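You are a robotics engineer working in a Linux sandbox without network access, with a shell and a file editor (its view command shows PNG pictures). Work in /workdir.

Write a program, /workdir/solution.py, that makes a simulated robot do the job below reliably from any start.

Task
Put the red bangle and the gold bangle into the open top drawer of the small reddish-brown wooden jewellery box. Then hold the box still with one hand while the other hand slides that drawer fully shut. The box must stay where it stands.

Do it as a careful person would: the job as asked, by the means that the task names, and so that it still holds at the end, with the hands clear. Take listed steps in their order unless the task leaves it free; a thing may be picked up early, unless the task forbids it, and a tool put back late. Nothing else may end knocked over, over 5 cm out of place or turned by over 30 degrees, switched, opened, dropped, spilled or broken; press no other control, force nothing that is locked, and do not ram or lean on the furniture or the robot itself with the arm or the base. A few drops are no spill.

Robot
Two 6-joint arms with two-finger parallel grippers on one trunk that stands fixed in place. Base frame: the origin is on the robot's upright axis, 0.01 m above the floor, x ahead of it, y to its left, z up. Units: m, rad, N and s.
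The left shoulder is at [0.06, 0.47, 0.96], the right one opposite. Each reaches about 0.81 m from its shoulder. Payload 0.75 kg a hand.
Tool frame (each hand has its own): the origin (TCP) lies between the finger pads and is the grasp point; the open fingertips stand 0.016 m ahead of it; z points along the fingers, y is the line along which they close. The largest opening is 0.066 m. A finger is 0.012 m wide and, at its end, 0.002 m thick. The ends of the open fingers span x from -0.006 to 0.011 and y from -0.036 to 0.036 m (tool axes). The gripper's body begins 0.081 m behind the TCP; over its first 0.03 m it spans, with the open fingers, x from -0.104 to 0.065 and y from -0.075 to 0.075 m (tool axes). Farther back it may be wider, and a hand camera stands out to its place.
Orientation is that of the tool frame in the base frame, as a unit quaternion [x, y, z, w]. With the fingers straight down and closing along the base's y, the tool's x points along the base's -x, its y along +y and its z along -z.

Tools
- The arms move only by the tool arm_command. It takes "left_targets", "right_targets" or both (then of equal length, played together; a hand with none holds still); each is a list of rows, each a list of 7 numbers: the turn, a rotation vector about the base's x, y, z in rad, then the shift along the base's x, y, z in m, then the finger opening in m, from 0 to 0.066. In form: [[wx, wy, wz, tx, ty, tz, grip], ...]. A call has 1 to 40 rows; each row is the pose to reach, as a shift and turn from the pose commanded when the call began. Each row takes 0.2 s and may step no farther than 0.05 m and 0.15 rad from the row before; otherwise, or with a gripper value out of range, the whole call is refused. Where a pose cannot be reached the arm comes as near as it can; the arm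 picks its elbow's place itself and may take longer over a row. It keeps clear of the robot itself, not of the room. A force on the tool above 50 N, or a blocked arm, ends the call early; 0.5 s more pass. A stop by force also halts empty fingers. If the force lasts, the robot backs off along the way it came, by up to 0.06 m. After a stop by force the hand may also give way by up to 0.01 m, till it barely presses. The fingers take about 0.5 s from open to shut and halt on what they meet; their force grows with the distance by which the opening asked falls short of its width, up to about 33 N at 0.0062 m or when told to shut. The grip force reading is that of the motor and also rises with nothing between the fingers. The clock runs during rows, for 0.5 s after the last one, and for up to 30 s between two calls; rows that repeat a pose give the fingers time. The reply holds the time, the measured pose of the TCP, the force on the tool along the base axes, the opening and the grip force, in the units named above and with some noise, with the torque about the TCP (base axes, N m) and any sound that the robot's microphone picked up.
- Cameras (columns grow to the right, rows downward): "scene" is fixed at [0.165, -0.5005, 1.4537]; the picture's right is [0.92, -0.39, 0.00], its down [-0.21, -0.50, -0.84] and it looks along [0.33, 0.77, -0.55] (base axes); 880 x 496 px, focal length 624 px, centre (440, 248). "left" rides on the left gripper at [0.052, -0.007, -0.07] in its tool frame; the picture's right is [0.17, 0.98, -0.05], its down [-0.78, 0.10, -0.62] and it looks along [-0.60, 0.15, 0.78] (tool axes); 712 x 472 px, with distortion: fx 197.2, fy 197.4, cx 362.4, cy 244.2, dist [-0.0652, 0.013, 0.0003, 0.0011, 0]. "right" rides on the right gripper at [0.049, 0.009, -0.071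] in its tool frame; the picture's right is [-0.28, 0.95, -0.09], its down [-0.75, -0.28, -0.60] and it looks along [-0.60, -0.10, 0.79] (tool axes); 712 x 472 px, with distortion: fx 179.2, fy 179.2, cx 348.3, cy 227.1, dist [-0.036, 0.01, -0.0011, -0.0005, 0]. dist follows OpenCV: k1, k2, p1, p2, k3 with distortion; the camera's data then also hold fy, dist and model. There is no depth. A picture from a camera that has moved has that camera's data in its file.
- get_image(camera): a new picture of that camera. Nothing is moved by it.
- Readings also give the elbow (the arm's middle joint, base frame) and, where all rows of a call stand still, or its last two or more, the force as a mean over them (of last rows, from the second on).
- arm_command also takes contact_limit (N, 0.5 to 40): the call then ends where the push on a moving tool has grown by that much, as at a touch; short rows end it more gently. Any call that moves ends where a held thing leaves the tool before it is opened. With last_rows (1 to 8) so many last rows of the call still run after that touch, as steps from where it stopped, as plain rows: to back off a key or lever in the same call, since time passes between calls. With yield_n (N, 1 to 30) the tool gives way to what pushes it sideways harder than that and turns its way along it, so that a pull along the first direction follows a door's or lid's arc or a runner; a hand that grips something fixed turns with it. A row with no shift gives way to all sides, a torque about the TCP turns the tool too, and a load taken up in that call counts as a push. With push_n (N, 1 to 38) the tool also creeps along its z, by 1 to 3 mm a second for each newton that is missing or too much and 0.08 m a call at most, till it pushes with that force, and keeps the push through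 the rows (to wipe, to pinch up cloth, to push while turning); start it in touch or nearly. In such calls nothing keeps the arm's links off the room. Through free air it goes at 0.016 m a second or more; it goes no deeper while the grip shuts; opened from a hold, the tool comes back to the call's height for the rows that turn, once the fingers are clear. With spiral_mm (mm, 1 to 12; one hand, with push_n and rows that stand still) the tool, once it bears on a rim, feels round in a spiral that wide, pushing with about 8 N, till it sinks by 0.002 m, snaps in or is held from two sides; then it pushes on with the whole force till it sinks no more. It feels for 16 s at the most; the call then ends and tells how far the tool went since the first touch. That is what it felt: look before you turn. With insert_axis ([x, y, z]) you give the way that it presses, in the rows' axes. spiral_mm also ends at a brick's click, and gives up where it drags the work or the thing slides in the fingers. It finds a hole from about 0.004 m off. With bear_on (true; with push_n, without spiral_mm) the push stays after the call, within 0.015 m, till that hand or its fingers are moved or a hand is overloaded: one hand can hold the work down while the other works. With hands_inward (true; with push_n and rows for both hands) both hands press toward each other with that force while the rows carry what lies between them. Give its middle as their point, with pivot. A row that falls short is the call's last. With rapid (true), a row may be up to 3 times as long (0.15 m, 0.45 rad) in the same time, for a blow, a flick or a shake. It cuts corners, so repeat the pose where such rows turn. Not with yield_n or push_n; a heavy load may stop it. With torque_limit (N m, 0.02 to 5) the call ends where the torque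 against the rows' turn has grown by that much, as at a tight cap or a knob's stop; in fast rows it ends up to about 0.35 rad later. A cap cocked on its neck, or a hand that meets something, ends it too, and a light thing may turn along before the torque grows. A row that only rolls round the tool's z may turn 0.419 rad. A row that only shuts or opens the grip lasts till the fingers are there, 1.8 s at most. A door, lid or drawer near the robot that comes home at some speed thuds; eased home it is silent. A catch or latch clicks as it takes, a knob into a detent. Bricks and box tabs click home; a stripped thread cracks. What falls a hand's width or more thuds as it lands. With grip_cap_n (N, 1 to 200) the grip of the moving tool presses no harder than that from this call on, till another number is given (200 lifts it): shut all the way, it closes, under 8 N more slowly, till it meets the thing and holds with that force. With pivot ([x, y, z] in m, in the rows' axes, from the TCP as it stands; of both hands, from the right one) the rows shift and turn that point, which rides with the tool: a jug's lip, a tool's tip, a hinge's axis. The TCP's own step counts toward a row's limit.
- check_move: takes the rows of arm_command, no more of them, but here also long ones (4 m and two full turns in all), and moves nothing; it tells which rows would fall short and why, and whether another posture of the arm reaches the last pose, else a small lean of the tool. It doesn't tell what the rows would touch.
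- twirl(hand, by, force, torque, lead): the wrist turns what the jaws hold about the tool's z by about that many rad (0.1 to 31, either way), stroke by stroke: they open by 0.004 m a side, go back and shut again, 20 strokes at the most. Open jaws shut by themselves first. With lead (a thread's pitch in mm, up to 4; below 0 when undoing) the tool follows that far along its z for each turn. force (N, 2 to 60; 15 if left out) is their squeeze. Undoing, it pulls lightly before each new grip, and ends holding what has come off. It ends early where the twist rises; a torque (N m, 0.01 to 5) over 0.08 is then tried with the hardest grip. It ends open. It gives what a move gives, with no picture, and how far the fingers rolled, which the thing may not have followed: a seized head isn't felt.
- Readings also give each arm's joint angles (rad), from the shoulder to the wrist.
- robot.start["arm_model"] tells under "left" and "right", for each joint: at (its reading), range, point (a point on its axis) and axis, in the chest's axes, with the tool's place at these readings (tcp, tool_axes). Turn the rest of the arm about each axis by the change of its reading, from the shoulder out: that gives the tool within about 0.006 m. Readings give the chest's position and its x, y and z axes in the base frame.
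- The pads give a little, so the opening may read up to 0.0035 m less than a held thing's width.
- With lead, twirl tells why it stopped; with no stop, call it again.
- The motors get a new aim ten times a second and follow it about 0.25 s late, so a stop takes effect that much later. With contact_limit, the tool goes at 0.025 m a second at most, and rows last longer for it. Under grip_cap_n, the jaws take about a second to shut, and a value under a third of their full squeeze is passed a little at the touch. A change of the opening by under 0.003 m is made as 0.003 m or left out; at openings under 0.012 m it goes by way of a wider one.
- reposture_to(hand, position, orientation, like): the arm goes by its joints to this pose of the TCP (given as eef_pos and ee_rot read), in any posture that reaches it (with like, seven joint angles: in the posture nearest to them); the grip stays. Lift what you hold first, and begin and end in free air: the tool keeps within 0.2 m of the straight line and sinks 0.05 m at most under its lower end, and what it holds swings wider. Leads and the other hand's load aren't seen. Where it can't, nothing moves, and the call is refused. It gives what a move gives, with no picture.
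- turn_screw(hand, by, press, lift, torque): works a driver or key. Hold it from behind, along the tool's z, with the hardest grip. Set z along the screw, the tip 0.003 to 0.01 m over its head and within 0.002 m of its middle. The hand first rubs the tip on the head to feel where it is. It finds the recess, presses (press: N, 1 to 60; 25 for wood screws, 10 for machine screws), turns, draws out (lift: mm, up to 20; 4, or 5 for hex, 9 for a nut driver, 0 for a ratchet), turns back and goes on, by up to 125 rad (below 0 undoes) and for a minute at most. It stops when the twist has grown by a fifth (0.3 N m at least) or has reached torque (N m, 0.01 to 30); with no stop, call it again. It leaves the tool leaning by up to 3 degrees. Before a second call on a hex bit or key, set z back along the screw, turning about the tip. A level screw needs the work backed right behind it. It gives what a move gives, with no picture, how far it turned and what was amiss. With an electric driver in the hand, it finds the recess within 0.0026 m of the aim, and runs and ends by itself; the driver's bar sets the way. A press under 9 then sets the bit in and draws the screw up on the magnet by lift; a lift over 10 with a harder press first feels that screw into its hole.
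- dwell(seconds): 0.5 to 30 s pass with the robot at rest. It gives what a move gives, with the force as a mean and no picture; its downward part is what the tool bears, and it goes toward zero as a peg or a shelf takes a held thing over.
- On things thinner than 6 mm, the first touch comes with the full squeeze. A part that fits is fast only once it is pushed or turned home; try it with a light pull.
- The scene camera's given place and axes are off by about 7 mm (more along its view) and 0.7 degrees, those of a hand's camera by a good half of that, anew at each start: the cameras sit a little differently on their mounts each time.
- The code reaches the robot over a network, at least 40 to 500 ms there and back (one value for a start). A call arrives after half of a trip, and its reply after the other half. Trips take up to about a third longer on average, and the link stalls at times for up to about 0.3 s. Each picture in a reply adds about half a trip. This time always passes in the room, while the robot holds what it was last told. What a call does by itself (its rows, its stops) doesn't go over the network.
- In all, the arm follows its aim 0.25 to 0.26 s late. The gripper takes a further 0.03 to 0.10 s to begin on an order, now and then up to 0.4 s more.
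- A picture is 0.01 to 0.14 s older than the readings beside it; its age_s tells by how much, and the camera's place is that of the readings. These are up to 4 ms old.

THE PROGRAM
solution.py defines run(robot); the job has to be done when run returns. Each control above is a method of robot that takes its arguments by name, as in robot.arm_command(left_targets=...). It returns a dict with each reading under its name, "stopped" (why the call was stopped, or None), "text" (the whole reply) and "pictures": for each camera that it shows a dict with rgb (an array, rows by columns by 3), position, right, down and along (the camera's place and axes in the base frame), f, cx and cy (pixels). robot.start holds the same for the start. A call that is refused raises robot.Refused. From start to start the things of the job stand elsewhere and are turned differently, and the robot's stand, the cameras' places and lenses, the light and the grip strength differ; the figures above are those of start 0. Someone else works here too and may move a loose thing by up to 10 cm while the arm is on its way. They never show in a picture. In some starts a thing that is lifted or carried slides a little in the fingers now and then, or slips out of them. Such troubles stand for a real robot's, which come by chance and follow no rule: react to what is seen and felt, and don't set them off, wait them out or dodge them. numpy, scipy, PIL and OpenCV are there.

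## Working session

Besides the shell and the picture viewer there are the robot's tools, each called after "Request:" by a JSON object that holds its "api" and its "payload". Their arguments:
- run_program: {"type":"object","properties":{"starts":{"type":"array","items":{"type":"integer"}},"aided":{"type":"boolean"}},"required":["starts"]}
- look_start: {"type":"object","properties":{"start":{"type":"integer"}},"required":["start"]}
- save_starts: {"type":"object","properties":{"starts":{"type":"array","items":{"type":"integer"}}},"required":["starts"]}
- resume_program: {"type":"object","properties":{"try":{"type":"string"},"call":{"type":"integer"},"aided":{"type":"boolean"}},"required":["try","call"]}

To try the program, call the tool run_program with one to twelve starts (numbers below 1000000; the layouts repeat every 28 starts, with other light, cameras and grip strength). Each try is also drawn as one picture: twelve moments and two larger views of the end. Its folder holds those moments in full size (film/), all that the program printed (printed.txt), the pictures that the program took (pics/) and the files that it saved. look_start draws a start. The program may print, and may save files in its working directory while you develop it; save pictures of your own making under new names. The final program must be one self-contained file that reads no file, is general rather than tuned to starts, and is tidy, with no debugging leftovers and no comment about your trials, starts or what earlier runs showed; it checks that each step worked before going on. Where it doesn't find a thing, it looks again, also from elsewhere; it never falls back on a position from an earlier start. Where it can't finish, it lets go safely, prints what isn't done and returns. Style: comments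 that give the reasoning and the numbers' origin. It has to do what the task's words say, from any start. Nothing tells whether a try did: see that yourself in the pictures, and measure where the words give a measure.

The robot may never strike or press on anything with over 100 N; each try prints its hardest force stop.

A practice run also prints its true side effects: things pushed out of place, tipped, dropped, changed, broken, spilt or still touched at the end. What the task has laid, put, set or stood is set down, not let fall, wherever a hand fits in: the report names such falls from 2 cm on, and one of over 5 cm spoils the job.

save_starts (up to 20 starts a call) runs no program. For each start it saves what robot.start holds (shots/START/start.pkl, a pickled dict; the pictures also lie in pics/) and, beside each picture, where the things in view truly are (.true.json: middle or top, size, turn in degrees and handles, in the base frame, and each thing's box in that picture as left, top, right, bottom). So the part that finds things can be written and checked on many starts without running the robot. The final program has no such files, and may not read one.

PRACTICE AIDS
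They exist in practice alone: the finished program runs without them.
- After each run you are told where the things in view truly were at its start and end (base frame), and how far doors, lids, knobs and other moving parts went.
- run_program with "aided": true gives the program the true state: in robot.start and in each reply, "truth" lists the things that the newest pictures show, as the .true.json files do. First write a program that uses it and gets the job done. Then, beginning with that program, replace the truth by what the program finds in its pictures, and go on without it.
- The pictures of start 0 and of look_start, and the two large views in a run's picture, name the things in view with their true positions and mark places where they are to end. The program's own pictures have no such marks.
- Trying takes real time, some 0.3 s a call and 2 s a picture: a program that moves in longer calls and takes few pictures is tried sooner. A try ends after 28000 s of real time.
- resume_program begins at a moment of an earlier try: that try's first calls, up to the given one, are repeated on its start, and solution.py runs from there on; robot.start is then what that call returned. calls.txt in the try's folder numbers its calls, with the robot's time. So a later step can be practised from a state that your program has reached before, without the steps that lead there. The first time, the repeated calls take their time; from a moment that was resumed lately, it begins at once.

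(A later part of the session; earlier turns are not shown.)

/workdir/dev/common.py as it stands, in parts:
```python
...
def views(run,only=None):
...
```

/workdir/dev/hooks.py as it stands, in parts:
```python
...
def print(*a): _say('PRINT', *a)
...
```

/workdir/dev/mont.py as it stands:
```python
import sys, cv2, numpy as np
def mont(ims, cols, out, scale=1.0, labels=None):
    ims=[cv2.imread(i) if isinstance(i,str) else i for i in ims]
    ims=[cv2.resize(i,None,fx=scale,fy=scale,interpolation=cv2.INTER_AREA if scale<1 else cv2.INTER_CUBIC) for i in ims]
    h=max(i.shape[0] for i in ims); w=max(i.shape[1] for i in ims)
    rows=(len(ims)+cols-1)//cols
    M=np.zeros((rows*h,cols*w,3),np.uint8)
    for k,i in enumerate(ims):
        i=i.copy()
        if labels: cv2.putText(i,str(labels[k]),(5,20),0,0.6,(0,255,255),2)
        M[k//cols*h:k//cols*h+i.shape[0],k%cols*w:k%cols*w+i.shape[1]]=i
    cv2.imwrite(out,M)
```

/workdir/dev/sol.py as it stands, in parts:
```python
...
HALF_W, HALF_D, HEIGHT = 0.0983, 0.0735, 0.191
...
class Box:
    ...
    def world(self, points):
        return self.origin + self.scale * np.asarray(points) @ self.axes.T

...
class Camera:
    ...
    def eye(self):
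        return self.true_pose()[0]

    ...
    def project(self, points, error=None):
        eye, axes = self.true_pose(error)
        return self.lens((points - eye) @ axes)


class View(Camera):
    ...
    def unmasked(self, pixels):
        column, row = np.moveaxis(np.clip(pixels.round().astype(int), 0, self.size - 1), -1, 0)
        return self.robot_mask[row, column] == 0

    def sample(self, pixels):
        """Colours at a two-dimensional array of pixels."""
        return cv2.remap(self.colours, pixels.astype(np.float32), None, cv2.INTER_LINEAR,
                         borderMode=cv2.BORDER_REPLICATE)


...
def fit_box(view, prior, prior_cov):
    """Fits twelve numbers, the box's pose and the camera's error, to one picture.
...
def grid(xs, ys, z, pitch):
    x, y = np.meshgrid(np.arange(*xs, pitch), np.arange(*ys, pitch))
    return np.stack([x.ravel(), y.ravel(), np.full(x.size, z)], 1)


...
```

```bash
cd /workdir && cat parts/p6_world*
```

```text
# ---------------------------------------------------------------- what is known

# The filter's state, in rows of six: the box's pose, the scene camera's error, and for each
# hand the error of its joints, that of its tool, and a passing error that belongs to the present
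# posture. The scene camera's spreads are the task's figures. A hand's 2 to 6 degrees are shared
# out as pictures of the box show them: mostly steady offsets of the heading and the wrist's joints.
BOX, SCENE = 0, 1
JOINTS, TOOL, PASSING = range(3)
HAND_ROW = {"left": 2, "right": 5}
SPREADS = np.array([(0.02, 0.02, 0.008, 0.1, 0.04, 0.004),
                    (0.007, 0.007, 0.007, 0.004, 0.004, 0.008)]
                   + [(0.016, 0.003, 0.004, 0.042, 0.017, 0.03),
                      (0.008, 0.008, 0.03, 0.002, 0.002, 0.003),
                      (0.004, 0.004, 0.004, 0.0015, 0.0025, 0.0012)] * 2)
NUDGED = np.array([0.001, 0.001, 0, 0.005, 0, 0.001])  # what work in the drawer may do to the box
DRAGGED = np.array([0, 0, 0, 0, 0, 0.007])  # the drawer runs so lightly that a graze takes it along
# A ground plan of all that the arms can reach, in cells of a centimetre.
CELL, PLAN_CORNER, PLAN_SHAPE = 0.01, np.array([-0.4, -1.2]), (150, 240)
CELLS = np.moveaxis(np.indices(PLAN_SHAPE), 0, -1) * CELL + PLAN_CORNER
COLOURS = ("red", "gold")
# Bangles mostly score over 0.8; other things up to 0.6 on the table and 0.7 in the drawer.
TABLE_SCORE, TRAY_SCORE = 0.64, 0.74
RED_FROM = 0.28  # redness is about 0.9 for the red bangle and -0.3 for the gold one


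def grid(xs, ys, z, pitch):
    x, y = np.meshgrid(np.arange(*xs, pitch), np.arange(*ys, pitch))
    return np.stack([x.ravel(), y.ravel(), np.full(x.size, z)], 1)


def cells_of(points):
    cells = ((points[..., :2] - PLAN_CORNER) / CELL).round().astype(np.int32)
    return tuple(cells[..., i].clip(0, size - 1) for i, size in enumerate(PLAN_SHAPE))


def outside_hull(points):
    """For each cell, how far it lies outside the points' convex hull in the ground plan."""
    outside = np.ones(PLAN_SHAPE, np.uint8)
    cv2.fillConvexPoly(outside, cv2.convexHull(np.stack(cells_of(points)[::-1], 1)), 0)
    return CELL * ndimage.distance_transform_edt(outside)


class World:
    """The box, the bangles, the bare table and the hands' errors, kept up from each picture."""

    def __init__(self, robot):
        self.robot = robot
        readings = dict(robot.start)
        self.arms = {hand: Arm(robot, readings, hand) for hand in HANDS}
        self.state, self.cov = np.zeros(SPREADS.shape), np.diag(SPREADS.ravel() ** 2)
        self.measured_at = {hand: arm.joints for hand, arm in self.arms.items()}
        self.mount_errors = {hand: [] for hand in HANDS}
        self.box = None
        self.bangles, self.lain = {}, []
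        self.expected = dict.fromkeys(COLOURS, np.zeros(3))
        self.bare = np.zeros(PLAN_SHAPE, bool)
        self.own_room = [points for arm in self.arms.values()
                         for points in arm.parts() + [arm.shoulder + 0.25 * circle(12)]]

    def other(self, arm):
        return next(other for other in self.arms.values() if other is not arm)

    # The filter

    def loosen(self, row, spreads, keep=1.0):
        """Lets one row of the state change; `keep` is how much of its old value lasts."""
        part = slice(6 * row, 6 * row + 6)
        self.state[row] *= keep
        self.cov[part] *= keep
        self.cov[:, part] *= keep
        self.cov[part, part] += np.diag(np.square(spreads))

    def mapping(self, name):
        """The matrix that gives the box's pose and this camera's error from the state."""
        matrix = np.zeros((12,) + SPREADS.shape)
        matrix[:6, BOX] = np.eye(6)
        if name == "scene":
            matrix[6:, SCENE] = np.eye(6)
            return matrix.reshape(12, -1)
        arm, row = self.arms[name], HAND_ROW[name]
        keep = np.exp(-norm(arm.joints - self.measured_at[name]))
        self.loosen(row + PASSING, SPREADS[row + PASSING] * np.sqrt(1 - keep ** 2), keep)
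        self.measured_at[name] = arm.joints
        position, axes = arm.forward(arm.joints)[:2]
        moved, moved_axes = arm.forward(arm.joints + 1e-4 * np.eye(6))[:2]
        change = np.c_[turn_of(axes.T @ moved_axes), (moved - position) @ axes]
        matrix[6:, row + JOINTS] = change.T / 1e-4
        matrix[6:, row + TOOL] = matrix[6:, row + PASSING] = np.eye(6)
        return matrix.reshape(12, -1)

    def absorb(self, matrix, fitted, information):
        """Takes in a measurement: what matrix @ state came out as, and how much it told."""
        before = matrix @ self.cov @ matrix.T
        after = np.linalg.inv(np.linalg.inv(before) + information)
        gain = self.cov @ matrix.T @ np.linalg.inv(before)
        self.state += (gain @ (fitted - matrix @ self.state.ravel())).reshape(-1, 6)
        self.cov -= gain @ (before - after) @ gain.T
        self.renew_box()
        for hand, row in HAND_ROW.items():
            self.arms[hand].joint_error = self.state[row + JOINTS].copy()
            self.arms[hand].tool_error = self.state[row + TOOL] + self.state[row + PASSING]

    def touched(self, arm, point, height):
        """This point of the hand rests on the level surface at this height of the box."""
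        position, axes = arm.pose()
        way = np.r_[0, 0, -1, 0, -height, 0, np.cross(point - position, UP) @ axes, UP @ axes]
        matrix = (way @ self.mapping(arm.hand))[None]
        gap = point[2] - self.box.world(height * UP)[2]
        spread, noise = (matrix @ self.cov @ matrix.T).item(), 0.0015 ** 2
        fitted = matrix @ self.state.ravel() - gap * spread / (spread + noise)
        self.absorb(matrix, fitted, 1 / noise)

    def drawer_moved(self, travel):
        """A hand has slid the drawer to about this travel."""
        self.state[BOX, 5] = travel
        self.loosen(BOX, (0.002, 0.002, 0, 0.02, 0, 0.005))
        self.renew_box()

    def renew_box(self):
        """Takes the box's pose from the state. What lies in the drawer rides with it."""
        box = Box(self.state[BOX])
        for colour, ring in self.bangles.items():
            if self.in_tray(ring):
                place = self.box.local(ring.centre) - self.box.pull
                self.expected[colour] = ring.centre = box.world(place + box.pull)
        self.box = box

    # Pictures

    def picture(self, name):
        picture = self.robot.get_image(camera=name)["pictures"][name]
        if name == "scene":
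            view = View(name, picture)
            view.mask_out([part for arm in self.arms.values() for part in arm.parts()])
        else:
            arm = self.arms[name]
            view = View(name, picture, *arm.forward(arm.joints)[:2])
            self.correct_mount(view, arm.opening)
            view.mask_out(arm.parts()[:5] + self.other(arm).parts())
        view.robot_mask = cv2.dilate(view.robot_mask, np.ones((11, 11), np.uint8))
        return view

    def correct_mount(self, view, opening):
        """Sets a hand's camera where its pictures of the open fingers have shown it to be."""
        errors = self.mount_errors[view.name]
        if opening > 0.03:
            error, share = fit_fingers(view, opening)
            if share > 0.5:
                errors.append(error)
        if errors:
            view.position, view.axes = view.true_pose(np.median(errors, 0))

    def measure_box(self, view):
        """Fits the box to a picture and, if it does fit, learns from that."""
        matrix = self.mapping(view.name)
        fitted, information, share, count = fit_box(view, matrix @ self.state.ravel(),
                                                    matrix @ self.cov @ matrix.T)
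        # True fits have about 0.7 of the outline on edges, false ones 0.3; a short outline
        # fits anywhere.
        view.shows_box = share > 0.45 + 5 / (count + 1)
        if view.shows_box:
            self.absorb(matrix, fitted, information)
        view.error = (matrix @ self.state.ravel())[6:]

    def search_box(self, view):
        """Looks for the box anywhere in a picture. Returns whether it is there."""
        matrix = self.mapping(view.name)
        error = (matrix @ self.state.ravel())[6:]
        view.error = error
        box_cov = np.diag(SPREADS[BOX] ** 2)
        grows = np.eye(6)
        grows[2, 4] = DRESSER_HEIGHT
        box_cov = grows @ box_cov @ grows.T
        cov = np.zeros((12, 12))
        cov[:6, :6], cov[6:, 6:] = box_cov, (matrix @ self.cov @ matrix.T)[6:, 6:]
        fits = [fit_box(view, np.r_[guess, error], cov)
                for cast in (-0.15, 0, 0.15, 0.3) for guess in box_guesses(view, cast)]
        fitted, _, share, count = max(fits, key=lambda fit: fit[2] * np.sqrt(fit[3]))
        if share < 0.52 or count < 110:  # the whole outline has about 200 points
            return False
        self.loosen(BOX, np.zeros(6), keep=0)
        self.state[BOX], self.cov[:6, :6] = fitted[:6], box_cov
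        self.box = Box(self.state[BOX])
        return True

    def sees(self, view, points):
        """Pixels of the points, and whether each is in plain sight."""
        pixels, seen = view.project(points)
        seen &= view.unmasked(pixels)
        seen[seen] = ~self.box.hides(view.eye, points[seen])
        return pixels, seen

    def note_bare_table(self, view):
        """Marks the cells that have the colour of the table round the box: nothing stands there."""
        points = np.c_[CELLS.reshape(-1, 2), np.full(self.bare.size, self.box.table)]
        pixels, seen = self.sees(view, points)
        local = self.box.local(points)
        beside = seen & (norm(local) < 0.2) & (local[:, 1] < 0)
        if beside.sum() > 50:
            colours = view.sample(pixels.reshape(PLAN_SHAPE + (2,))).reshape(-1, 3)
            off = colours - np.median(colours[beside], 0)
            alike = (np.abs(off[:, 0]) < 1.0) & (norm(off[:, 1:]) < 0.15)
            self.bare |= (seen & alike).reshape(PLAN_SHAPE)

    def table_places(self, pitch):
        """Places on the table where a bangle may lie: they start up to 0.32 m from the box's
        middle and may be moved by 0.1 m."""
        places = grid((-0.43, 0.43), (-0.36, 0.22), TUBE_RADIUS, pitch)
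        beside = block_distance(places, (-HALF_W, -HALF_D, 0), (HALF_W, HALF_D, HEIGHT))
        return self.box.world(places[(beside > RING_RADIUS) & (norm(places) < 0.43)])

    def open_places(self, pitch):
        """The same, and the box's top, where one may land that slips from the fingers."""
        top = grid((-HALF_W, HALF_W), (-HALF_D, HALF_D), HEIGHT + TUBE_RADIUS, pitch)
        return np.vstack([self.table_places(pitch), self.box.world(top)])

    def spare_places(self, ring):
        """Where else this bangle could lie. The table surely reaches from the box's foot to
        wherever a bangle has lain."""
        foot = self.box.world(combinations((-HALF_W, HALF_W), (-HALF_D, HALF_D), [0]).T)
        off_table = outside_hull(np.vstack([foot] + [each.points(0.5) for each in self.lain]))
        places = self.table_places(0.03)
        places = places[(off_table + self.unknown_ground()[1])[cells_of(places)] == 0]
        for other in self.bangles.values():
            places = places[(norm(places - other.centre) > 0.1) | (other is ring)]
        return places

    def tray_places(self, pitch):
        across = TRAY_X - RING_RADIUS
        places = grid((-across, across), (TRAY_Y[0] + RING_RADIUS, TRAY_Y[1] - RING_RADIUS),
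                      TRAY_Z[0] + TUBE_RADIUS, pitch)
        return self.box.world(places + self.box.pull)

    def in_tray(self, ring):
        place = self.box.local(ring.centre) - self.box.pull
        heights = TRAY_Z[0] - 0.02, TRAY_Z[1]  # a picture may put it a little under the floor
        return block_distance(place, *zip((-TRAY_X, TRAY_X), TRAY_Y, heights)) < 0

    def note_bangles(self, view):
        """Notes the bangles that a picture shows on the table and in the drawer."""
        found = []
        for places, tilt, least in ((self.open_places(0.003), 0.01, TABLE_SCORE),
                                    (self.tray_places(0.003), 0.08, TRAY_SCORE)):
            for ring, score, redness in rings_among(view, self.box, places, tilt):
                # Where a bangle was last seen or laid, less evidence will do.
                red, gold = (int(norm(ring.centre - self.expected[each]) < 0.02)
                             for each in COLOURS)
                if score + 0.12 * (red or gold) > least:
                    colour = "red" if redness + 0.15 * (red - gold) > RED_FROM else "gold"
                    found.append((score, colour, ring))
        view.bangles = {colour: ring for _, colour, ring in sorted(found, key=first)}
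        self.bangles.update(view.bangles)
        self.expected.update({colour: ring.centre for colour, ring in view.bangles.items()})
        self.lain += [ring for ring in view.bangles.values() if not self.in_tray(ring)
                      and all(norm(ring.centre - old.centre) > CELL for old in self.lain)]

    def study(self, view):
        self.measure_box(view)
        self.note_bare_table(view)
        self.note_bangles(view)
        return view

    def look(self, name):
        return self.study(self.picture(name))

    def unknown_ground(self):
        """Two maps of how far each cell lies inside ground that may be taken: by tall things,
        which stand behind the work, and by low ones, which may stand anywhere off the way to it."""
        shoulders = [arm.shoulder for arm in self.arms.values()]
        things = [self.box.edges()]
        things += [ring.points(1.5 * self.box.scale) for ring in self.lain]
        tall = np.maximum(outside_hull(np.vstack(self.own_room + things)) - 0.04, 0)
        free = np.any([outside_hull(np.vstack(shoulders + [each])) < 0.025 for each in things], 0)
        # Specks of glare or grain are no things; round the rest goes a margin of two cells.
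        taken = ndimage.binary_opening(~(free | self.bare), np.ones((2, 2)))
        taken = ndimage.distance_transform_edt(~taken) < 2.5
        return tall, CELL * ndimage.distance_transform_edt(taken)
```

```bash
cd /workdir && cat parts/p8_task*
```

```text
# ---------------------------------------------------------------- the job

HOLD_FORCE = 11      # N on the box's top; a much harder press drags the box sideways
SHUT_WITHIN = 0.004  # what a close picture can tell of the drawer's travel
PADS_GIVE = 0.003    # fingers that close farther on the tube have it only by their very ends
NARROW = 0.084       # with less travel, a bangle has under 4 mm a side to pass into the drawer
SLID = 0.0015        # the fingers close by this much when the tube slides toward their ends
# Where to look for the box from: the arms' heading inward (None for home), and the camera.
LOOKOUTS = [(None, "scene"), *itertools.product((0.4, 0.9, -0.1), ("scene", *HANDS))]


class Job:
    """The steps of the job. Each raises Failed if it did not work, and can be begun anew."""

    def __init__(self, robot):
        self.world = World(robot)
        self.arms = list(self.world.arms.values())
        self.looked_from = []
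        self.lookouts = itertools.cycle(LOOKOUTS)
        self.box_views = dict.fromkeys(self.arms, 0)
        self.grasp = self.carried = None
        self.stowed, self.attempts = set(), dict.fromkeys(COLOURS, 0)
        self.pulls, self.drawer_shut = 0, False

    # Getting about and looking

    def travel(self, arm, goal, held=None):
        arm.follow(Planner(self.world, arm).route(goal, held), 0.025)

    def park(self, arm):
        arm.back_out()
        if self.world.box and norm(arm.joints - arm.home) > 0.2:
            self.travel(arm, arm.home)
        arm.regain_command()

    def look_at(self, arm, targets):
        self.park(self.world.other(arm))
        self.travel(arm, Planner(self.world, arm).viewpoint(targets, self.looked_from))
        view = self.world.look(arm.hand)
        self.looked_from.append(view.eye)
        self.box_views[arm] += view.shows_box
        return view

    def see_drawer(self, arm):
        """Looks how far the drawer stands out."""
        box = self.world.box
        face = box.world(grid((-0.1, 0.1), (-0.08, -0.06), KNOB_Z, 0.01) + box.pull)
        if not any(self.look_at(arm, face).shows_box for _ in range(3)):
            raise Failed("the drawer's front is not in sight")

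    def nearest_arm(self, point):
        return min(self.arms, key=lambda arm: norm(arm.shoulder - point))

    def find_box(self):
        """Looks for the box with the scene camera. An arm may hide it, so after that the arms
        fold back and turn in steps, with the hands' cameras slanting down at the work."""
        world = self.world
        for heading, name in itertools.islice(self.lookouts, len(LOOKOUTS)):
            for arm in self.arms:
                pose = arm.home if heading is None else (heading * arm.inward, -0.6, 1.7, 0, 1.4, 0)
                arm.regain_command()
                arm.follow(np.linspace(arm.joints, pose, 200), 0.03)
            view = world.picture(name)
            if world.search_box(view) and world.study(view).shows_box:
                self.box_views = dict.fromkeys(self.arms, 0)
                return
        world.box = None
        raise Failed("the jewellery box is nowhere in sight")

    def survey(self):
        """Each hand looks at its side of the table, from a safe distance, until it has seen the
        box twice. That fixes the box's size and shows how each hand is bent."""
        for arm, radius in itertools.product(self.arms, (0.33, 0.22, 0.2, 0.2)):
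            if self.box_views[arm] < 2:
                places = self.world.table_places(0.03)
                places = places[norm(places - self.world.box.origin) < radius]
                near = norm(places - arm.shoulder)
                self.look_at(arm, places[near < np.median(near)])
        if not all(self.box_views.values()):
            self.clear_hands()
            self.world.box = None
            raise Failed("the hands' cameras don't show the box where it should be")

    def find_bangle(self, colour):
        """Where the bangle lies. If that isn't known, looks in turn at what is not yet seen."""
        world = self.world
        unseen = np.vstack([world.open_places(0.025), world.tray_places(0.04)[:3]])
        for _ in range(10):
            if colour in world.bangles or len(unseen) == 0:
                break
            spot = unseen[norm(unseen - world.box.world((0, -0.1, 0.08))).argmin()]
            view = self.look_at(self.nearest_arm(spot), unseen[norm(unseen - spot) < 0.2])
            missed = ~world.sees(view, unseen)[1] | (norm(unseen - view.eye) > 0.5)
            unseen = unseen[missed & (norm(unseen - spot) > 0.04)]
        if colour not in world.bangles:
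            raise Failed(f"the {colour} bangle is nowhere in sight")
        return world.bangles[colour]

    # The bangles

    def slot_wishes(self, colour):
        """The cost of each slot for this bangle: it is to leave the other one a good place."""
        world = self.world
        other = next((ring for name, ring in world.bangles.items() if name != colour), None)
        if other is None:
            return slot_costs() + 2 * (SLOTS[:, 0] == 0)
        if world.in_tray(other):
            return slot_costs(world.box.local(other.centre)[0])
        left_over = {x: plan_transfer(world, other, slot_costs(x))[0] for x in set(SLOTS[:, 0])}
        return slot_costs() + [min(left_over[x], 20) + (x == 0) for x in SLOTS[:, 0]]

    def approach(self, colour, grasp):
        """Brings the open fingers just above the bangle, looking twice on the way. Returns
        False if it no longer lies there."""
        world, arm, planned = self.world, grasp.arm, self.world.bangles[colour]
        self.park(world.other(arm))
        arm.grip = PINCH_OPEN
        self.travel(arm, arm.solve(grasp.position + grasp.way_out, grasp.axes))
        for height in (1.3 * SKIM, STANDOFF):
            del world.bangles[colour]
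            seen = world.look(arm.hand).bangles.get(colour)
            if seen is None or norm(seen.centre - planned.centre) > 0.015:
                arm.back_out()
                return False
            grasp.position = seen.centre - grasp.axes @ grasp.held.centre
            arm.glide(grasp.position + height * UP, grasp.axes)
        return True

    def sink_and_close(self, arm, level, opening, press=0.0):
        height = (fingertip(arm) - self.world.box.world(level * UP))[2]
        went = arm.touch_down(max(height, 0), 0.015)
        if went is None or went < height - 0.012:
            raise Failed("the fingertips did not meet the table")
        arm.set_grip(opening, press)

    def pinch(self, colour, grasp):
        """Takes the tube as deep as can be, with the fingertips on the table, and lifts it."""
        world, arm = self.world, grasp.arm
        level = world.box.level_under(grasp.position)
        for press in (0.003, 0.006, 0.009):
            self.sink_and_close(arm, level, NEARLY_SHUT)
            self.sink_and_close(arm, level, 0, press)
            if not arm.holds_tube or arm.opening > 2 * TUBE_RADIUS * world.box.scale - PADS_GIVE:
                break
        self.check_grip(arm, colour)
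        self.grasp, self.carried, width = grasp, colour, arm.opening
        world.touched(arm, fingertip(arm), level)
        grasp.position = arm.pose()[0]
        self.see_held(grasp, shift=0.003, tilt=0.02)  # it still lies flat
        arm.back_out(lift=STANDOFF)
        self.check_grip(arm, colour)
        if arm.opening < width - SLID:
            raise Failed(f"the {colour} bangle slides in the fingers")

    @staticmethod
    def check_grip(arm, colour):
        if not arm.holds_tube:
            raise Failed(f"the fingers don't hold the {colour} bangle")

    def see_held(self, grasp, shift, tilt):
        """Notes how the bangle sits in the fingers. Returns whether the box was seen as well."""
        view = self.world.picture(grasp.arm.hand)
        self.world.measure_box(view)
        position, axes = grasp.arm.pose()
        ring = Ring(position + axes @ grasp.held.centre, axes @ grasp.held.axes)
        ring, score, _ = refine_ring(view, self.world.box, ring, fingertip(grasp.arm), shift, tilt)
        if score > 0.4:
            grasp.held = Ring((ring.centre - position) @ axes, axes.T @ ring.axes)
        return view.shows_box

    def lay_down(self, path, axes):
        """Lowers the held bangle along the path until it touches, lets go and backs out."""
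        arm = self.grasp.arm
        for position in path[:-1]:
            arm.glide(position, axes, step=0.008)
        gap = arm.pose()[0][2] - path[-1][2]
        went = arm.touch_down(gap, 0.02, firmness=0.0015)
        if went is None or went < gap - 0.012:
            raise Failed("the bangle did not come to rest where it should")
        arm.set_grip(NEARLY_SHUT)
        self.world.expected[self.carried] = placed(*arm.pose(), self.grasp.held.centre)[0]
        self.grasp = None
        arm.back_out(lift=0.016)

    def put_in(self, colour, grasp, wishes):
        """Carries the bangle over the drawer, looks at both from there, and lays it in."""
        arm = grasp.arm
        for look in range(4):
            sure = look > 0 and self.see_held(grasp, shift=0.0015, tilt=0.1)
            self.check_grip(arm, colour)
            _, path, axes = Planner(self.world, arm).best_set_down(grasp.held, wishes, arm.joints)
            if path is None:
                raise Failed(f"the {colour} bangle cannot go into the drawer as it is held")
            above = arm.solve(path[0], axes)
            if sure and norm((above - arm.joints) * LEVER) < 0.1:
                break
            self.travel(arm, above, grasp.held)
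        if not sure and not self.world.look("scene").shows_box:
            raise Failed("the box is not seen where it should be")
        self.lay_down(path, axes)

    def put_on_table(self, grasp):
        """Lays the held bangle down, with the hand in the pose of this grasp."""
        arm = grasp.arm
        arm.back_out()
        self.travel(arm, arm.solve(grasp.position + grasp.way_out, grasp.axes), grasp.held)
        self.lay_down([grasp.position + height * UP for height in (SKIM, 0)], grasp.axes)

    def stow(self, colour):
        """Goes on until a picture shows this bangle in the drawer."""
        world, close_by = self.world, None
        self.attempts[colour] += 1
        for _ in range(6):
            ring = self.find_bangle(colour)
            if world.in_tray(ring):
                self.stowed.add(colour)
                return
            if world.box.travel < NARROW and self.pulls < 2:
                self.draw_out()
            wishes = self.slot_wishes(colour)
            grasp, elsewhere = plan_transfer(world, ring, wishes, close_by)[1], None
            if grasp is None:
                _, grasp, elsewhere = plan_relay(world, ring, wishes)
            if grasp is None:
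                del world.bangles[colour]  # a new look may show it better
                raise Failed(f"no hand can take the {colour} bangle to the drawer")
            close_by = None if self.approach(colour, grasp) else grasp.arm
            if close_by:
                continue
            del world.bangles[colour]
            self.pinch(colour, grasp)
            if elsewhere:
                self.put_on_table(elsewhere)
            else:
                self.put_in(colour, grasp, wishes)
            world.loosen(BOX, NUDGED)
            world.look(grasp.arm.hand)
            world.loosen(BOX, DRAGGED)
            self.see_drawer(grasp.arm)
        raise Failed(f"the hand did not get hold of the {colour} bangle")

    # The drawer

    def bring_to(self, arm, point, axes, way):
        """Brings the shut fingertips just before a point of the box, by a look from close by.
        Returns the gap that is left."""
        def before(distance):
            return touching_at(self.world.box.world(point), axes, way) - distance * way

        arm.grip = 0
        self.travel(arm, arm.solve(before(0.03), axes))
        self.world.measure_box(self.world.picture(arm.hand))
        arm.glide(before(STANDOFF), axes)
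        return (before(0) - arm.pose()[0]) @ way

    def draw_out(self):
        """Gives a drawer that has slid in its room back: presses on its floor and pulls."""
        world = self.world
        self.pulls += 1
        arm, point, axes = plan_pull(world)
        self.park(world.other(arm))
        gap = self.bring_to(arm, point, axes, -UP)
        if arm.touch_down(gap, 0.012, firmness=0.008, force=HOLD_FORCE) is None:
            raise Failed("the fingertips did not meet the drawer's floor")
        arm.drag(world.box.shift_to(FULL_TRAVEL))
        arm.back_out(lift=STANDOFF)
        world.drawer_moved(FULL_TRAVEL - 0.005)  # the soft arm falls short by about this much
        world.loosen(BOX, DRAGGED)
        self.see_drawer(arm)

    @staticmethod
    def push_home(arm, way, stroke):
        """Pushes until the drawer stops, about `stroke` ahead, or a knob's length earlier if the
        fingers bear on that. Short steps at the end ease it home and keep the push on the shut
        drawer to a few newtons."""
        near = max(stroke - 0.024, 0)
        depths = np.r_[np.linspace(0, near, 2 + int(near / 0.012))[1:-1],
                       np.arange(near, stroke + 0.03, 0.0015)]
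        pushes, firmness = [], [0]
        for went, stuck, push in arm.creep(way, depths):
            # A soft arm shows the stop by lagging, a stiff one by the force it reads.
            pushes.append(push)
            firmness.append(stuck / 0.004 + (push - np.median(pushes[-9:])) / 6.5)
            # Where the stop is due, half as much will do: on a slippery top, 4 N more than the
            # drawer takes can slide the box along with the holding hand.
            needed = 1 - ramp(went, stroke - 0.006, stroke) / 2
            stopped = went > near and np.mean(firmness[-2:]) > needed
            if stopped or stuck > 0.012 or went > stroke + 0.007:
                return

    def shut_drawer(self):
        """One hand presses on the box's top while the other pushes; then a look at the front."""
        world = self.world
        (holder, top, hold_axes), (pusher, front, push_axes) = plan_closing(world)
        self.park(pusher)
        gap = self.bring_to(holder, top, hold_axes, -UP)
        way = world.box.axes[:, 1]
        stroke = self.bring_to(pusher, front, push_axes, way) + world.box.travel * world.box.scale
        if holder.touch_down(gap, 0.012, firmness=0.008, force=HOLD_FORCE) is None:
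            raise Failed("the holding hand did not meet the box's top")
        start = pusher.pose()[0]
        try:
            self.push_home(pusher, way, stroke)
        finally:
            left = (stroke - (pusher.pose()[0] - start) @ way) / world.box.scale
            world.drawer_moved(np.clip(left, 0, world.box.travel))
        pusher.back_out()
        self.see_drawer(pusher)
        self.drawer_shut = world.box.travel < SHUT_WITHIN
        if not self.drawer_shut:
            raise Failed("the drawer is not seen to be shut")

    # All of it

    def clear_hands(self):
        """Lays back what is held and brings both hands home."""
        if self.grasp and self.grasp.arm.holds_tube:
            self.put_on_table(self.grasp)
        self.grasp = None
        for arm in self.arms:
            if arm.grip == 0 and arm.opening > 0.002:  # shut on something that isn't a bangle
                arm.set_grip(PINCH_OPEN)
            arm.back_out()
        for arm in self.arms:
            self.park(arm)

    def go_on(self):
        """Does whatever is not yet done."""
        world = self.world
        if world.box:  # a step has failed, so things may have moved
            self.clear_hands()
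            world.loosen(BOX, 4 * NUDGED)
            if not world.look("scene").shows_box:
                self.box_views = dict.fromkeys(self.arms, 0)
        else:
            self.find_box()
        self.survey()
        # A bangle that has failed three times lets the other one go first.
        for colour in sorted(COLOURS, key=lambda each: self.attempts[each] // 3):
            if colour not in self.stowed:
                self.stow(colour)
        if not self.drawer_shut:
            self.shut_drawer()
        self.clear_hands()

    def undone(self):
        steps = [f"the {colour} bangle is not in the drawer"
                 for colour in COLOURS if colour not in self.stowed]
        return steps if self.drawer_shut else steps + ["the drawer is not shut"]


def run(robot):
    job = Job(robot)
    for step in [job.go_on] * 8 + [job.clear_hands] * 3:
        try:
            step()
            break
        except (Failed, robot.Refused) as trouble:
            print("Trouble:", trouble)
    print("Not done: " + "; ".join(job.undone()) if job.undone() else "Done.")
```

```bash
cd /workdir && cat dev/common.py dev/hooks.py && ls runs | tail -40
```

```text
import sys,glob,pickle,json,time,os
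sys.path.insert(0,'/workdir/dev')
src=''.join(open(f).read() for f in sorted(glob.glob('/workdir/parts/p*.py')))
open('/workdir/dev/sol.py','w').write(src)
import sol
from sol import *
from mont import mont
from tab import truth
np.set_printoptions(linewidth=200,suppress=True,precision=3)
def truebox(things):
    if isinstance(things,dict): things=[things['jewelry chest'],things['jewelry chest top drawer']]
    b=[t for t in things if t['name']=='jewelry chest'][0]; d=[t for t in things if t['name']=='jewelry chest top drawer'][0]
    k=sum(b['size'])/(.197+.146+.191); h=np.array(d['handles'][0])-b['centre']
    return np.array([*b['centre'][:2],b['foot_top_z'][0],(np.radians(b['yaw'])+np.arctan2(h[0],-h[1]))/2,k,d['now']/k])
def rpose(r,h): return np.array(r[h+'_eef_pos']),Rotation.from_quat(r[h+'_ee_rot']).as_matrix()
def overlay(view,rgb,box,err,z=1,crop=None):
    im=cv2.resize(np.ascontiguousarray(rgb[...,::-1]),None,fx=z,fy=z,interpolation=cv2.INTER_CUBIC)
    cs,_=cv2.findContours(cv2.resize(view.robot_mask,None,fx=z,fy=z),cv2.RETR_LIST,cv2.CHAIN_APPROX_NONE); cv2.drawContours(im,cs,-1,(255,128,0),1)
    idx,px,n,zoom,sides=visible_edges(view,box,err)
    for p,a,b in zip(px,*sides):
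        cv2.circle(im,tuple((((p+.5)*z-.5)*8).round().astype(int).tolist()),10,(0,255,0) if a!=b else (0,255,255),-1,cv2.LINE_AA,3)
    if crop:
        c=((view.project(box.world([0,-.04,.11]),err)[0])*z).astype(int); im=cv2.getRectSubPix(im,(crop,crop),(float(c[0]),float(c[1])))
    return im
def handviews(path):
    log=pickle.load(open(path,'rb')); last=log[0][1]; tb=truebox(last['truth'])
    for t,r in log:
        if 'time' in r: last=r
        for h,p in r.get('pictures',{}).items():
            if h!='scene':
                P,R=rpose(last,h); v=View(h,p,P,R)
                v.mask_out([P+o@R.T for o in hand_outline(last[h+'_opening'],(.05,0,-.07))[:5]]); v.robot_mask=cv2.dilate(v.robot_mask,np.ones((15,15),np.uint8))
                v.rgb=p['rgb']; v.reading=last
                yield v,tb
class Fake:
    def __init__(s,d): s.start=d
def load(run):
    run=glob.glob('/workdir/runs/'+run)[0]; L=pickle.load(open(run+'/log.pkl','rb'))
    for k,p in L[0][3]['pictures'].items(): p['rgb']=cv2.imread(f'{run}/pics/000_{k}.png')[...,::-1]
    return run,L
def views(run,only=None):
    run,L=load(run); pics={}
    for n,kind,k,r in L:
        if kind=='get_image': pics[n]=r['pictures'][k['camera']]
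        if kind=='view' and (only is None or n in only):
            p=dict(pics[n]); f=sorted(glob.glob(f'{run}/pics/*.png'),key=lambda x:int(os.path.basename(x).split('_')[0]))[2+len(pics)]; p['rgb']=cv2.imread(f)[...,::-1]
            v=View(k['name'],p,r['pivot'],r['frame']); v.robot_mask=cv2.imdecode(r['mask'],0); v.error=r['error']; v.rgb=p['rgb']; v.n=n; v.rec=r; v.box=Box(r['state'][0])
            if 'cam' in r: v.position,v.axes=r['cam']
            yield v
def replay(run):
    """yields (n,kind,args,rec,world) with the world's state as logged"""
    run,L=load(run); w=World(Fake(L[0][3]))
    for n,kind,k,r in L[1:]:
        if 'time' in r: w.arms['left'].readings.update(r)
        if kind=='view':
            w.state=r['state'].copy() if len(r['state'])==8 else np.delete(r['state'],[4,8],0); w.box=Box(w.state[0])
            for h,row in HAND_ROW.items(): w.arms[h].joint_error=w.state[row].copy(); w.arms[h].tool_error=w.state[row+1]+w.state[row+2]
        yield n,kind,k,r,w
def rawviews(run):
    """every picture of a run as a View with masks, with the world at that time"""
    d=glob.glob('/workdir/runs/'+run)[0]; files=sorted(glob.glob(f'{d}/pics/*.png'),key=lambda x:int(os.path.basename(x).split('_')[0])); i=2
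    for n,kind,k,r,w in replay(run):
        if kind=='get_image':
            i+=1; name=k['camera']; p=dict(r['pictures'][name]); p['rgb']=cv2.imread(files[i])[...,::-1]
            w.robot.get_image=lambda camera:{'pictures':{camera:p}}
            v=w.picture(name); v.rgb=p['rgb']; v.n=n; yield v,w
def world_at(run,n0):
    """the world after call n0, with bangles, bare table and the held ring"""
    vs={v.n:v for v in views(run) if v.n<=n0}; held=None
    for n,kind,k,r,w in replay(run):
        if n>n0: break
        if kind=='view':
            w.note_bare_table(vs[n]); w.note_bangles(vs[n]); keep=(w.state.copy(),dict(w.arms['left'].readings))
        if kind=='held': p,R=r['pose']; held=Ring((r['centre']-p)@R,R.T@r['axes'])
    w.arms['left'].readings.update(keep[1])
    return w,held


# ======== development instrumentation (not part of the final program)
import pickle as _pk, time as _time, traceback as _tb, copy as _copy, functools as _ft
_LOG = []; _TXT = []; _S = {'n': 0, 't': 0, 'truth': {}, 'depth': 0}
def _say(*a): _TXT.append('%3d %5.1f ' % (_S['n'], _S['t']) + ' '.join(str(x) for x in a))
def _f(v, k=1000, d=0): return '[' + ' '.join(('%.' + str(d) + 'f') % (x * k) for x in np.ravel(v)) + ']'
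def _truebox():
    T = _S['truth']
    if 'jewelry chest' not in T or 'jewelry chest top drawer' not in T: return None
    b, d = T['jewelry chest'], T['jewelry chest top drawer']
    k = sum(b['size']) / (.197 + .146 + .191)
    if 'yaw0' not in _S:
        h = np.array(d['handles'][0]) - b['centre']; _S['yaw0'] = (np.arctan2(h[0], -h[1]) - np.radians(b['yaw'])) / 2
    return np.array([*b['centre'][:2], b['foot_top_z'][0], np.radians(b['yaw']) + _S['yaw0'], k, d['now'] / k])
def _note(r):
    for t in r.get('truth') or []: _S['truth'][t['name']] = t
    if r.get('truth'): _S['bangles'] = [t for t in r['truth'] if t['name'] == 'bangle']
class _Spy:
    def __init__(s, r): s._r = r; s.start = r.start; s.Refused = r.Refused; _note(r.start); _LOG.append((0, 'start', {}, s._strip(r.start)))
    def _strip(s, r):
        r = dict(r); r['pictures'] = {k: {a: b for a, b in p.items() if a != 'rgb'} for k, p in r.get('pictures', {}).items()}; return r
    def __getattr__(s, name):
        def call(**k):
            _S['n'] += 1
            try: r = getattr(s._r, name)(**k)
            except s.Refused as e: _say('REFUSED', name, e); raise
            _S['t'] = r.get('time', _S['t']); _note(r); _LOG.append((_S['n'], name, k, s._strip(r)))
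            odd = [x for x in r if not x.startswith(('left_', 'right_', 'chest')) and 'allow a turn' not in x and not x.startswith('stop') and x not in ('stopped', 'text', 'time', 'pictures', 'truth')]
            if r.get('stopped') or odd and name != 'get_image': _say('!!', name, r.get('stopped'), {x: r[x] for x in odd})
            return r
        return call
def _wrap(cls, name, after=None, before=None):
    old = getattr(cls, name)
    @_ft.wraps(old)
    def new(*a, **k):
        n0 = _S['n']
        if before: before(*a, **k)
        out = old(*a, **k)
        _S['calls'] = _S['n'] - n0
        if after: after(out, *a, **k)
        return out
    setattr(cls, name, new)
def _force(a): return _f(a.readings[a.hand + '_wrist_force'], 1)
_fit = fit_box
def fit_box(*a):
    _S['fit'] = _fit(*a); return _S['fit']
_among = rings_among
def rings_among(view, box, *a):
    out = _among(view, box, *a)
    _say('   rings', *['%s %.2f/%.2f' % (_f(box.local(r.centre)), s, c) for r, s, c in out if s > .4]); return out
def _mb(out, w, view):
    tb = _truebox(); f = _S['fit']
    _say('view', view.name, 'ok' if view.shows_box else 'NO', '%.2f' % f[2], f[3], 'boxerr', _f((w.state[0] - (0 if tb is None else tb)) * [1e3, 1e3, 1e3, 57.3, 100, 1e3], 1, 1),
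         'cam', _f(view.error * ([57.3] * 3 + [1e3] * 3), 1, 1), 'true bangles', *[_f(w.box.local(np.array(t['centre']))) + 't%d' % t['tilt'] for t in _S.get('bangles', [])])
    _LOG.append((_S['n'], 'view', {'name': view.name}, dict(state=w.state.copy(), error=view.error, fit=f, ok=view.shows_box, pivot=view.pivot, cam=(view.position, view.axes), frame=view.frame, mask=cv2.imencode('.png', view.robot_mask)[1], tb=tb, bangles=_S.get('bangles'), joints={h: a.joints for h, a in w.arms.items()}, opening={h: a.opening for h, a in w.arms.items()})))
_wrap(World, 'measure_box', _mb)
_wrap(World, 'touched', None, lambda w, a, p, h: _say('touched gap %.1f' % (1e3 * (p[2] - w.box.world(h * UP)[2]))))
def _fo(out, a, path, *r, **k):
    _LOG.append((_S['n'], 'follow', {'hand': a.hand, **k}, dict(aim=path[-1], first=path[0], joints=a.joints, command=a.command, side=a.side.copy(), bias=a.bias.copy())))
    _S.setdefault('errs', []).append(_f(a.pose()[0] - a.pose(path[-1])[0]) + (_force(a) if k.get('touching') else ''))
def _errs(): return ''.join(_S.pop('errs', []))
_wrap(Arm, 'follow', _fo)
_wrap(Arm, 'glide', lambda o, a, p, *r, **k: _say('  glide', a.hand, _errs(), 'F', _force(a)))
_wrap(Arm, 'touch_down', lambda o, a, e, *r, **k: _say('  feel', a.hand, 'exp %.1f' % (e * 1e3), 'went', o and '%.1f' % (o * 1e3), _errs()))
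_wrap(Arm, 'set_grip', lambda o, a, g, *r, **k: _say('  grip', a.hand, g, a.opening, a.readings[a.hand + '_finger_force']))
_wrap(Job, 'travel', lambda o, j, a, *r, **k: _say('  travel', a.hand, _errs(), 'q', _f(a.joints, 1, 2), 'bias', _f(a.bias), 'open', a.opening))
def _sh0(j, g, **k): _S['held0'] = g.held
def _sh(o, j, g, **k):
    a = g.arm; p, R = a.pose(); b = j.world.box; held = _S['held0']; o = g.held
    _say('held', _f(held.centre, d=1), '->', _f(o.centre, d=1), 'tilt %.0f' % np.degrees(np.arccos(np.clip(o.axes[:, 2] @ held.axes[:, 2], -1, 1))), 'at', _f(b.local(p + R @ o.centre)), 'score %.2f/%.2f' % _S['ref'][1:], 'open', a.opening)
    _LOG.append((_S['n'], 'held', {}, dict(centre=p + R @ o.centre, axes=R @ o.axes, prior=(p + R @ held.centre, R @ held.axes), pose=(p, R))))
_creep = Arm.creep
def _cr(a, way, depths):
    for x in _creep(a, way, depths):
        _S['errs'].pop(); _S['errs'].append('%.1f/%.1f/%.0f ' % (x[0] * 1e3, x[1] * 1e3, x[2])); yield x
Arm.creep = _cr
_ph = Job.push_home
def _push(a, way, stroke):
    _ph(a, way, stroke); _say('  push', a.hand, '%.1f' % (stroke * 1e3), _errs())
Job.push_home = staticmethod(_push)
_wrap(Arm, 'back_out', lambda o, a, **k: _S['calls'] and _say('  back', a.hand, _errs(), 'open', a.opening))
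_wrap(Job, 'approach', None, lambda j, c, g: _say('plan', c, g.arm.hand, 'cost %.1f' % g.cost, 'up', _f(g.held.axes[:, 2], 1, 2), 'out', _f(g.way_out)))
_wrap(Job, 'lay_down', None, lambda j, path, axes: _say('lay', 'tilt %.0f' % np.degrees(np.arccos(-axes[2, 2])), 'tip %.0f' % np.degrees(np.arccos(min(1, (axes @ j.grasp.held.axes)[2, 2]))), _f(j.world.box.local(path[-1] + axes @ j.grasp.held.centre))))
_ff = fit_fingers
def fit_fingers(*a):
    out = _ff(*a); _say('   fingers', _f(out[0][3:], d=1), '%.2f' % out[1]); return out
_ref = refine_ring
def refine_ring(*a, **k):
    _S['ref'] = _ref(*a, **k); return _S['ref']
_wrap(Job, 'see_held', _sh, _sh0)
for _n in ('find_box', 'pinch', 'put_in', 'put_on_table', 'draw_out', 'shut_drawer', 'clear_hands'):
    _wrap(Job, _n, None, (lambda n: lambda j, *a, **k: _say('==', n, *[x for x in a if isinstance(x, str)]))(_n))
_print = print
def print(*a): _say('PRINT', *a)
_run = run
def run(robot):
    t0, c0 = _time.time(), _time.process_time()
    try: _run(_Spy(robot))
    except Exception: print(_tb.format_exc()[-900:])
    _say('real %.0f cpu %.0f' % (_time.time() - t0, _time.process_time() - c0))
    open('log.txt', 'w').write('\n'.join(_TXT) + '\n'); _pk.dump(_LOG, open('log.pkl', 'wb'))
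019_start67
019_start72
019_start73
019_start74
020_start56
020_start58
020_start60
020_start62
020_start64
020_start66
020_start68
020_start75
021_start39
021_start57
021_start59
021_start64
021_start65
021_start69
021_start70
021_start79
022_start69
023_start100
023_start101
023_start102
023_start103
023_start104
023_start105
023_start106
023_start107
023_start108
023_start109
023_start110
023_start111
024_start103
024_start113
024_start123
025_start100
025_start103
025_start106
025_start108
```

```bash
cd /workdir && cat > dev/t_cast.py <<'E'
from common import *
import multiprocessing as mp
def one(run):
    out=[]
    try:
        vs=list(views(os.path.basename(run)))
    except Exception as e: return []
    for name in ('scene','left','right'):
        sh=[];col=[]
        for v in vs:
            if v.name!=name: continue
            f=v.rec['fit']
            if f[3]>40: sh.append(f[2])
            pts=v.box.world(grid((-.08,.08),(-.05,.05),HEIGHT,.01))
            px,seen=v.project(pts); seen&=v.unmasked(px)&(v.eye[2]>pts[0,2]+.03)
            if seen.sum()>30: col.append(np.median(v.sample(px[seen][None])[0],0))
        if sh and col:
            c=np.median(col,0)
            out.append((np.median(sh),min(sh),os.path.basename(run),name,c,np.degrees(np.arctan2(c[2],c[1])),len(sh)))
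    return out
runs=[r for r in sorted(glob.glob('/workdir/runs/0*')) if int(os.path.basename(r)[:3])>=15 and os.path.exists(r+'/log.pkl')]
with mp.Pool(4) as p: res=sum(p.map(one,runs),[])
res.sort(key=lambda r:r[0])
print(len(res))
for r in res[:25]: print('%.2f %.2f'%r[:2],*r[2:5],'%.0f'%r[5],r[6])
print()
res.sort(key=lambda r:r[5])
for r in res[:8]+res[-14:]: print('%.2f %.2f'%r[:2],*r[2:5],'%.0f'%r[5],r[6])
E
cd dev && nproc && time OMP_NUM_THREADS=1 python t_cast.py
```

```text
2
177
0.47 0.43 015_start34 left [5.57 0.   0.  ] 51 4
0.49 0.37 015_start35 left [5.402 0.138 0.003] 1 4
0.50 0.36 016_start35 left [ 5.361  0.195 -0.   ] -0 5
0.53 0.37 025_start100 right [4.627 0.44  0.36 ] 39 9
0.53 0.51 016_start34 left [5.037 0.297 0.055] 11 5
0.54 0.48 020_start66 left [ 5.207  0.08  -0.051] -33 25
0.54 0.43 021_start69 left [4.994 0.298 0.011] 2 26
0.56 0.54 015_start38 left [ 4.989  0.363 -0.061] -10 2
0.56 0.38 020_start68 left [5.343 0.206 0.035] 10 22
0.56 0.44 020_start58 left [5.491 0.054 0.039] 36 17
0.57 0.43 020_start62 left [ 5.527 -0.001  0.016] 93 25
0.57 0.39 017_start53 right [4.756 0.353 0.102] 16 8
0.58 0.56 017_start38 left [ 4.962  0.397 -0.051] -7 3
0.58 0.47 017_start52 left [ 4.772  0.317 -0.037] -7 5
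0.58 0.41 016_start33 right [4.441 0.456 0.397] 41 8
0.58 0.57 020_start64 right [4.694 0.317 0.035] 6 2
0.59 0.51 015_start31 left [4.792 0.346 0.1  ] 16 2
0.59 0.50 021_start39 right [4.479 0.56  0.249] 24 10
0.59 0.53 017_start53 left [4.586 0.35  0.145] 23 7
0.60 0.45 017_start51 left [4.441 0.324 0.121] 20 4
0.61 0.61 021_start70 scene [4.789 0.511 0.189] 20 1
0.61 0.37 019_start67 left [4.744 0.303 0.106] 19 5
0.61 0.61 015_start36 left [4.555 0.223 0.043] 11 2
0.62 0.62 021_start65 scene [4.503 0.46  0.344] 37 1
0.62 0.53 021_start70 left [4.887 0.195 0.08 ] 22 7

0.54 0.48 020_start66 left [ 5.207  0.08  -0.051] -33 25
0.67 0.65 015_start40 right [ 4.946  0.234 -0.082] -19 2
0.56 0.54 015_start38 left [ 4.989  0.363 -0.061] -10 2
0.58 0.56 017_start38 left [ 4.962  0.397 -0.051] -7 3
0.71 0.61 020_start75 left [ 4.373  0.306 -0.036] -7 10
0.58 0.47 017_start52 left [ 4.772  0.317 -0.037] -7 5
0.67 0.42 020_start75 right [ 4.6    0.425 -0.041] -5 15
0.67 0.65 020_start60 left [ 4.501  0.474 -0.044] -5 4
0.70 0.62 025_start100 left [4.77  0.42  0.256] 31 7
0.65 0.53 016_start31 right [4.456 0.446 0.286] 33 8
0.64 0.62 021_start39 scene [4.046 0.488 0.315] 33 2
0.66 0.36 019_start61 right [4.344 0.407 0.28 ] 34 13
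0.56 0.44 020_start58 left [5.491 0.054 0.039] 36 17
0.62 0.62 021_start65 scene [4.503 0.46  0.344] 37 1
0.68 0.67 024_start123 scene [4.382 0.389 0.296] 37 3
0.62 0.60 015_start33 right [4.408 0.389 0.309] 38 2
0.68 0.67 020_start66 scene [4.195 0.385 0.307] 39 8
0.53 0.37 025_start100 right [4.627 0.44  0.36 ] 39 9
0.65 0.60 025_start100 scene [4.252 0.447 0.37 ] 40 3
0.58 0.41 016_start33 right [4.441 0.456 0.397] 41 8
0.47 0.43 015_start34 left [5.57 0.   0.  ] 51 4
0.57 0.43 020_start62 left [ 5.527 -0.001  0.016] 93 25
real	0m16.730s
user	0m27.482s
sys	0m4.233s
```

```bash
cd /workdir && cat > dev/t_cast2.py <<'E'
from common import *
import multiprocessing as mp
cov=np.diag(np.r_[.003,.003,.003,.01,.01,.004,.015,.015,.015,.003,.003,.003]**2)
def one(run):
    out=[]
    try:
        vs=list(views(os.path.basename(run)))
    except Exception as e: return []
    rng=np.random.default_rng(1)
    for v in vs:
        f=v.rec['fit']
        if f[3]<40 or (f[2]>0.56 and rng.random()>.1): continue
        st=np.r_[v.rec['state'][0],v.rec['error']]
        base=v.colours.copy(); row=[]; a=rng.uniform(0,6.28)
        wrong=st+np.r_[.05*np.cos(a),.05*np.sin(a),0,rng.normal()*.4,np.zeros(8)]
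        for c in (-.15,0,.15):
            v.colours=base+np.float32([0,0,c])
            row.append((fit_box(v,st,cov)[2],*fit_box(v,wrong,cov)[2:]))
        out.append((os.path.basename(run),v.n,v.name,f[2],f[3],np.array(row)))
    return out
runs=[r for r in sorted(glob.glob('/workdir/runs/0*')) if int(os.path.basename(r)[:3])>=15 and os.path.exists(r+'/log.pkl')]
with mp.Pool(2) as p: res=sum(p.map(one,runs,1),[])
pickle.dump(res,open('/tmp/cast2.pkl','wb'))
print(len(res))
for r in res:
    th=.45+5/(r[4]+1)
    if r[5][1,0]<th: print(*r[:3],'%.2f'%r[3],r[4],'th %.2f'%th,r[5][:,0])
F=np.array([r[5][:,1]-.45-5/(r[5][:,2]+1) for r in res])
print('false margin',np.percentile(F[:,1],[50,90,99,100]),np.percentile(F.max(1),[50,90,99,100]))
E
cd dev && time OMP_NUM_THREADS=1 python t_cast2.py
```

```text
198
015_start34 9 left 0.47 175 th 0.48 [0.449 0.471 0.518]
015_start34 11 left 0.47 86 th 0.51 [0.424 0.474 0.578]
015_start34 13 left 0.43 66 th 0.52 [0.381 0.43  0.631]
015_start35 9 left 0.37 107 th 0.50 [0.333 0.387 0.495]
015_start35 11 left 0.45 128 th 0.49 [0.432 0.45  0.6  ]
015_start47 19 right 0.50 42 th 0.57 [0.446 0.473 0.754]
016_start33 96 right 0.41 42 th 0.57 [0.599 0.442 0.279]
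016_start34 7 left 0.51 73 th 0.52 [0.396 0.448 0.488]
016_start34 9 left 0.53 56 th 0.54 [0.398 0.441 0.628]
016_start34 11 left 0.51 76 th 0.51 [0.401 0.513 0.626]
016_start35 9 left 0.45 182 th 0.48 [0.419 0.449 0.467]
016_start35 11 left 0.36 95 th 0.50 [0.406 0.391 0.436]
016_start47 48 right 0.52 43 th 0.56 [0.49  0.534 0.82 ]
017_start45 69 right 0.56 43 th 0.56 [0.424 0.557 0.456]
017_start51 7 left 0.45 77 th 0.51 [0.304 0.377 0.296]
017_start51 37 right 0.43 97 th 0.50 [0.39  0.405 0.374]
017_start51 88 left 0.53 67 th 0.52 [0.467 0.504 0.577]
017_start52 9 left 0.47 136 th 0.49 [0.472 0.467 0.505]
017_start53 73 right 0.43 52 th 0.54 [0.673 0.413 0.353]
017_start53 75 right 0.39 52 th 0.54 [0.675 0.443 0.434]
017_start53 97 right 0.41 47 th 0.55 [0.466 0.448 0.311]
019_start61 54 right 0.36 52 th 0.54 [0.547 0.36  0.251]
019_start61 132 right 0.43 69 th 0.52 [0.612 0.464 0.276]
019_start67 54 left 0.37 143 th 0.48 [0.406 0.368 0.28 ]
020_start58 74 left 0.44 115 th 0.49 [0.462 0.491 0.517]
020_start58 93 left 0.47 149 th 0.48 [0.433 0.462 0.424]
020_start62 73 left 0.47 135 th 0.49 [0.41  0.473 0.569]
020_start62 101 left 0.47 115 th 0.49 [0.446 0.483 0.49 ]
020_start62 127 left 0.43 118 th 0.49 [0.409 0.431 0.428]
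020_start66 267 left 0.48 195 th 0.48 [0.449 0.471 0.5  ]
020_start68 137 left 0.38 151 th 0.48 [0.383 0.397 0.522]
020_start68 189 left 0.49 115 th 0.49 [0.483 0.481 0.588]
020_start68 239 left 0.49 98 th 0.50 [0.49  0.498 0.589]
020_start75 136 right 0.42 42 th 0.57 [0.423 0.418 0.518]
021_start69 93 left 0.46 125 th 0.49 [0.441 0.456 0.557]
021_start69 130 left 0.43 125 th 0.49 [0.453 0.446 0.532]
021_start69 152 left 0.44 136 th 0.49 [0.47  0.478 0.521]
021_start69 167 left 0.45 217 th 0.47 [0.439 0.453 0.47 ]
025_start100 94 right 0.37 177 th 0.48 [0.545 0.38  0.278]
025_start100 96 right 0.46 184 th 0.48 [0.657 0.462 0.352]
025_start100 98 right 0.45 121 th 0.49 [0.629 0.471 0.311]
false margin [-0.272 -0.133 -0.012  0.061] [-0.253 -0.103  0.028  0.061]
real	0m33.248s
user	1m3.327s
sys	0m1.432s
```

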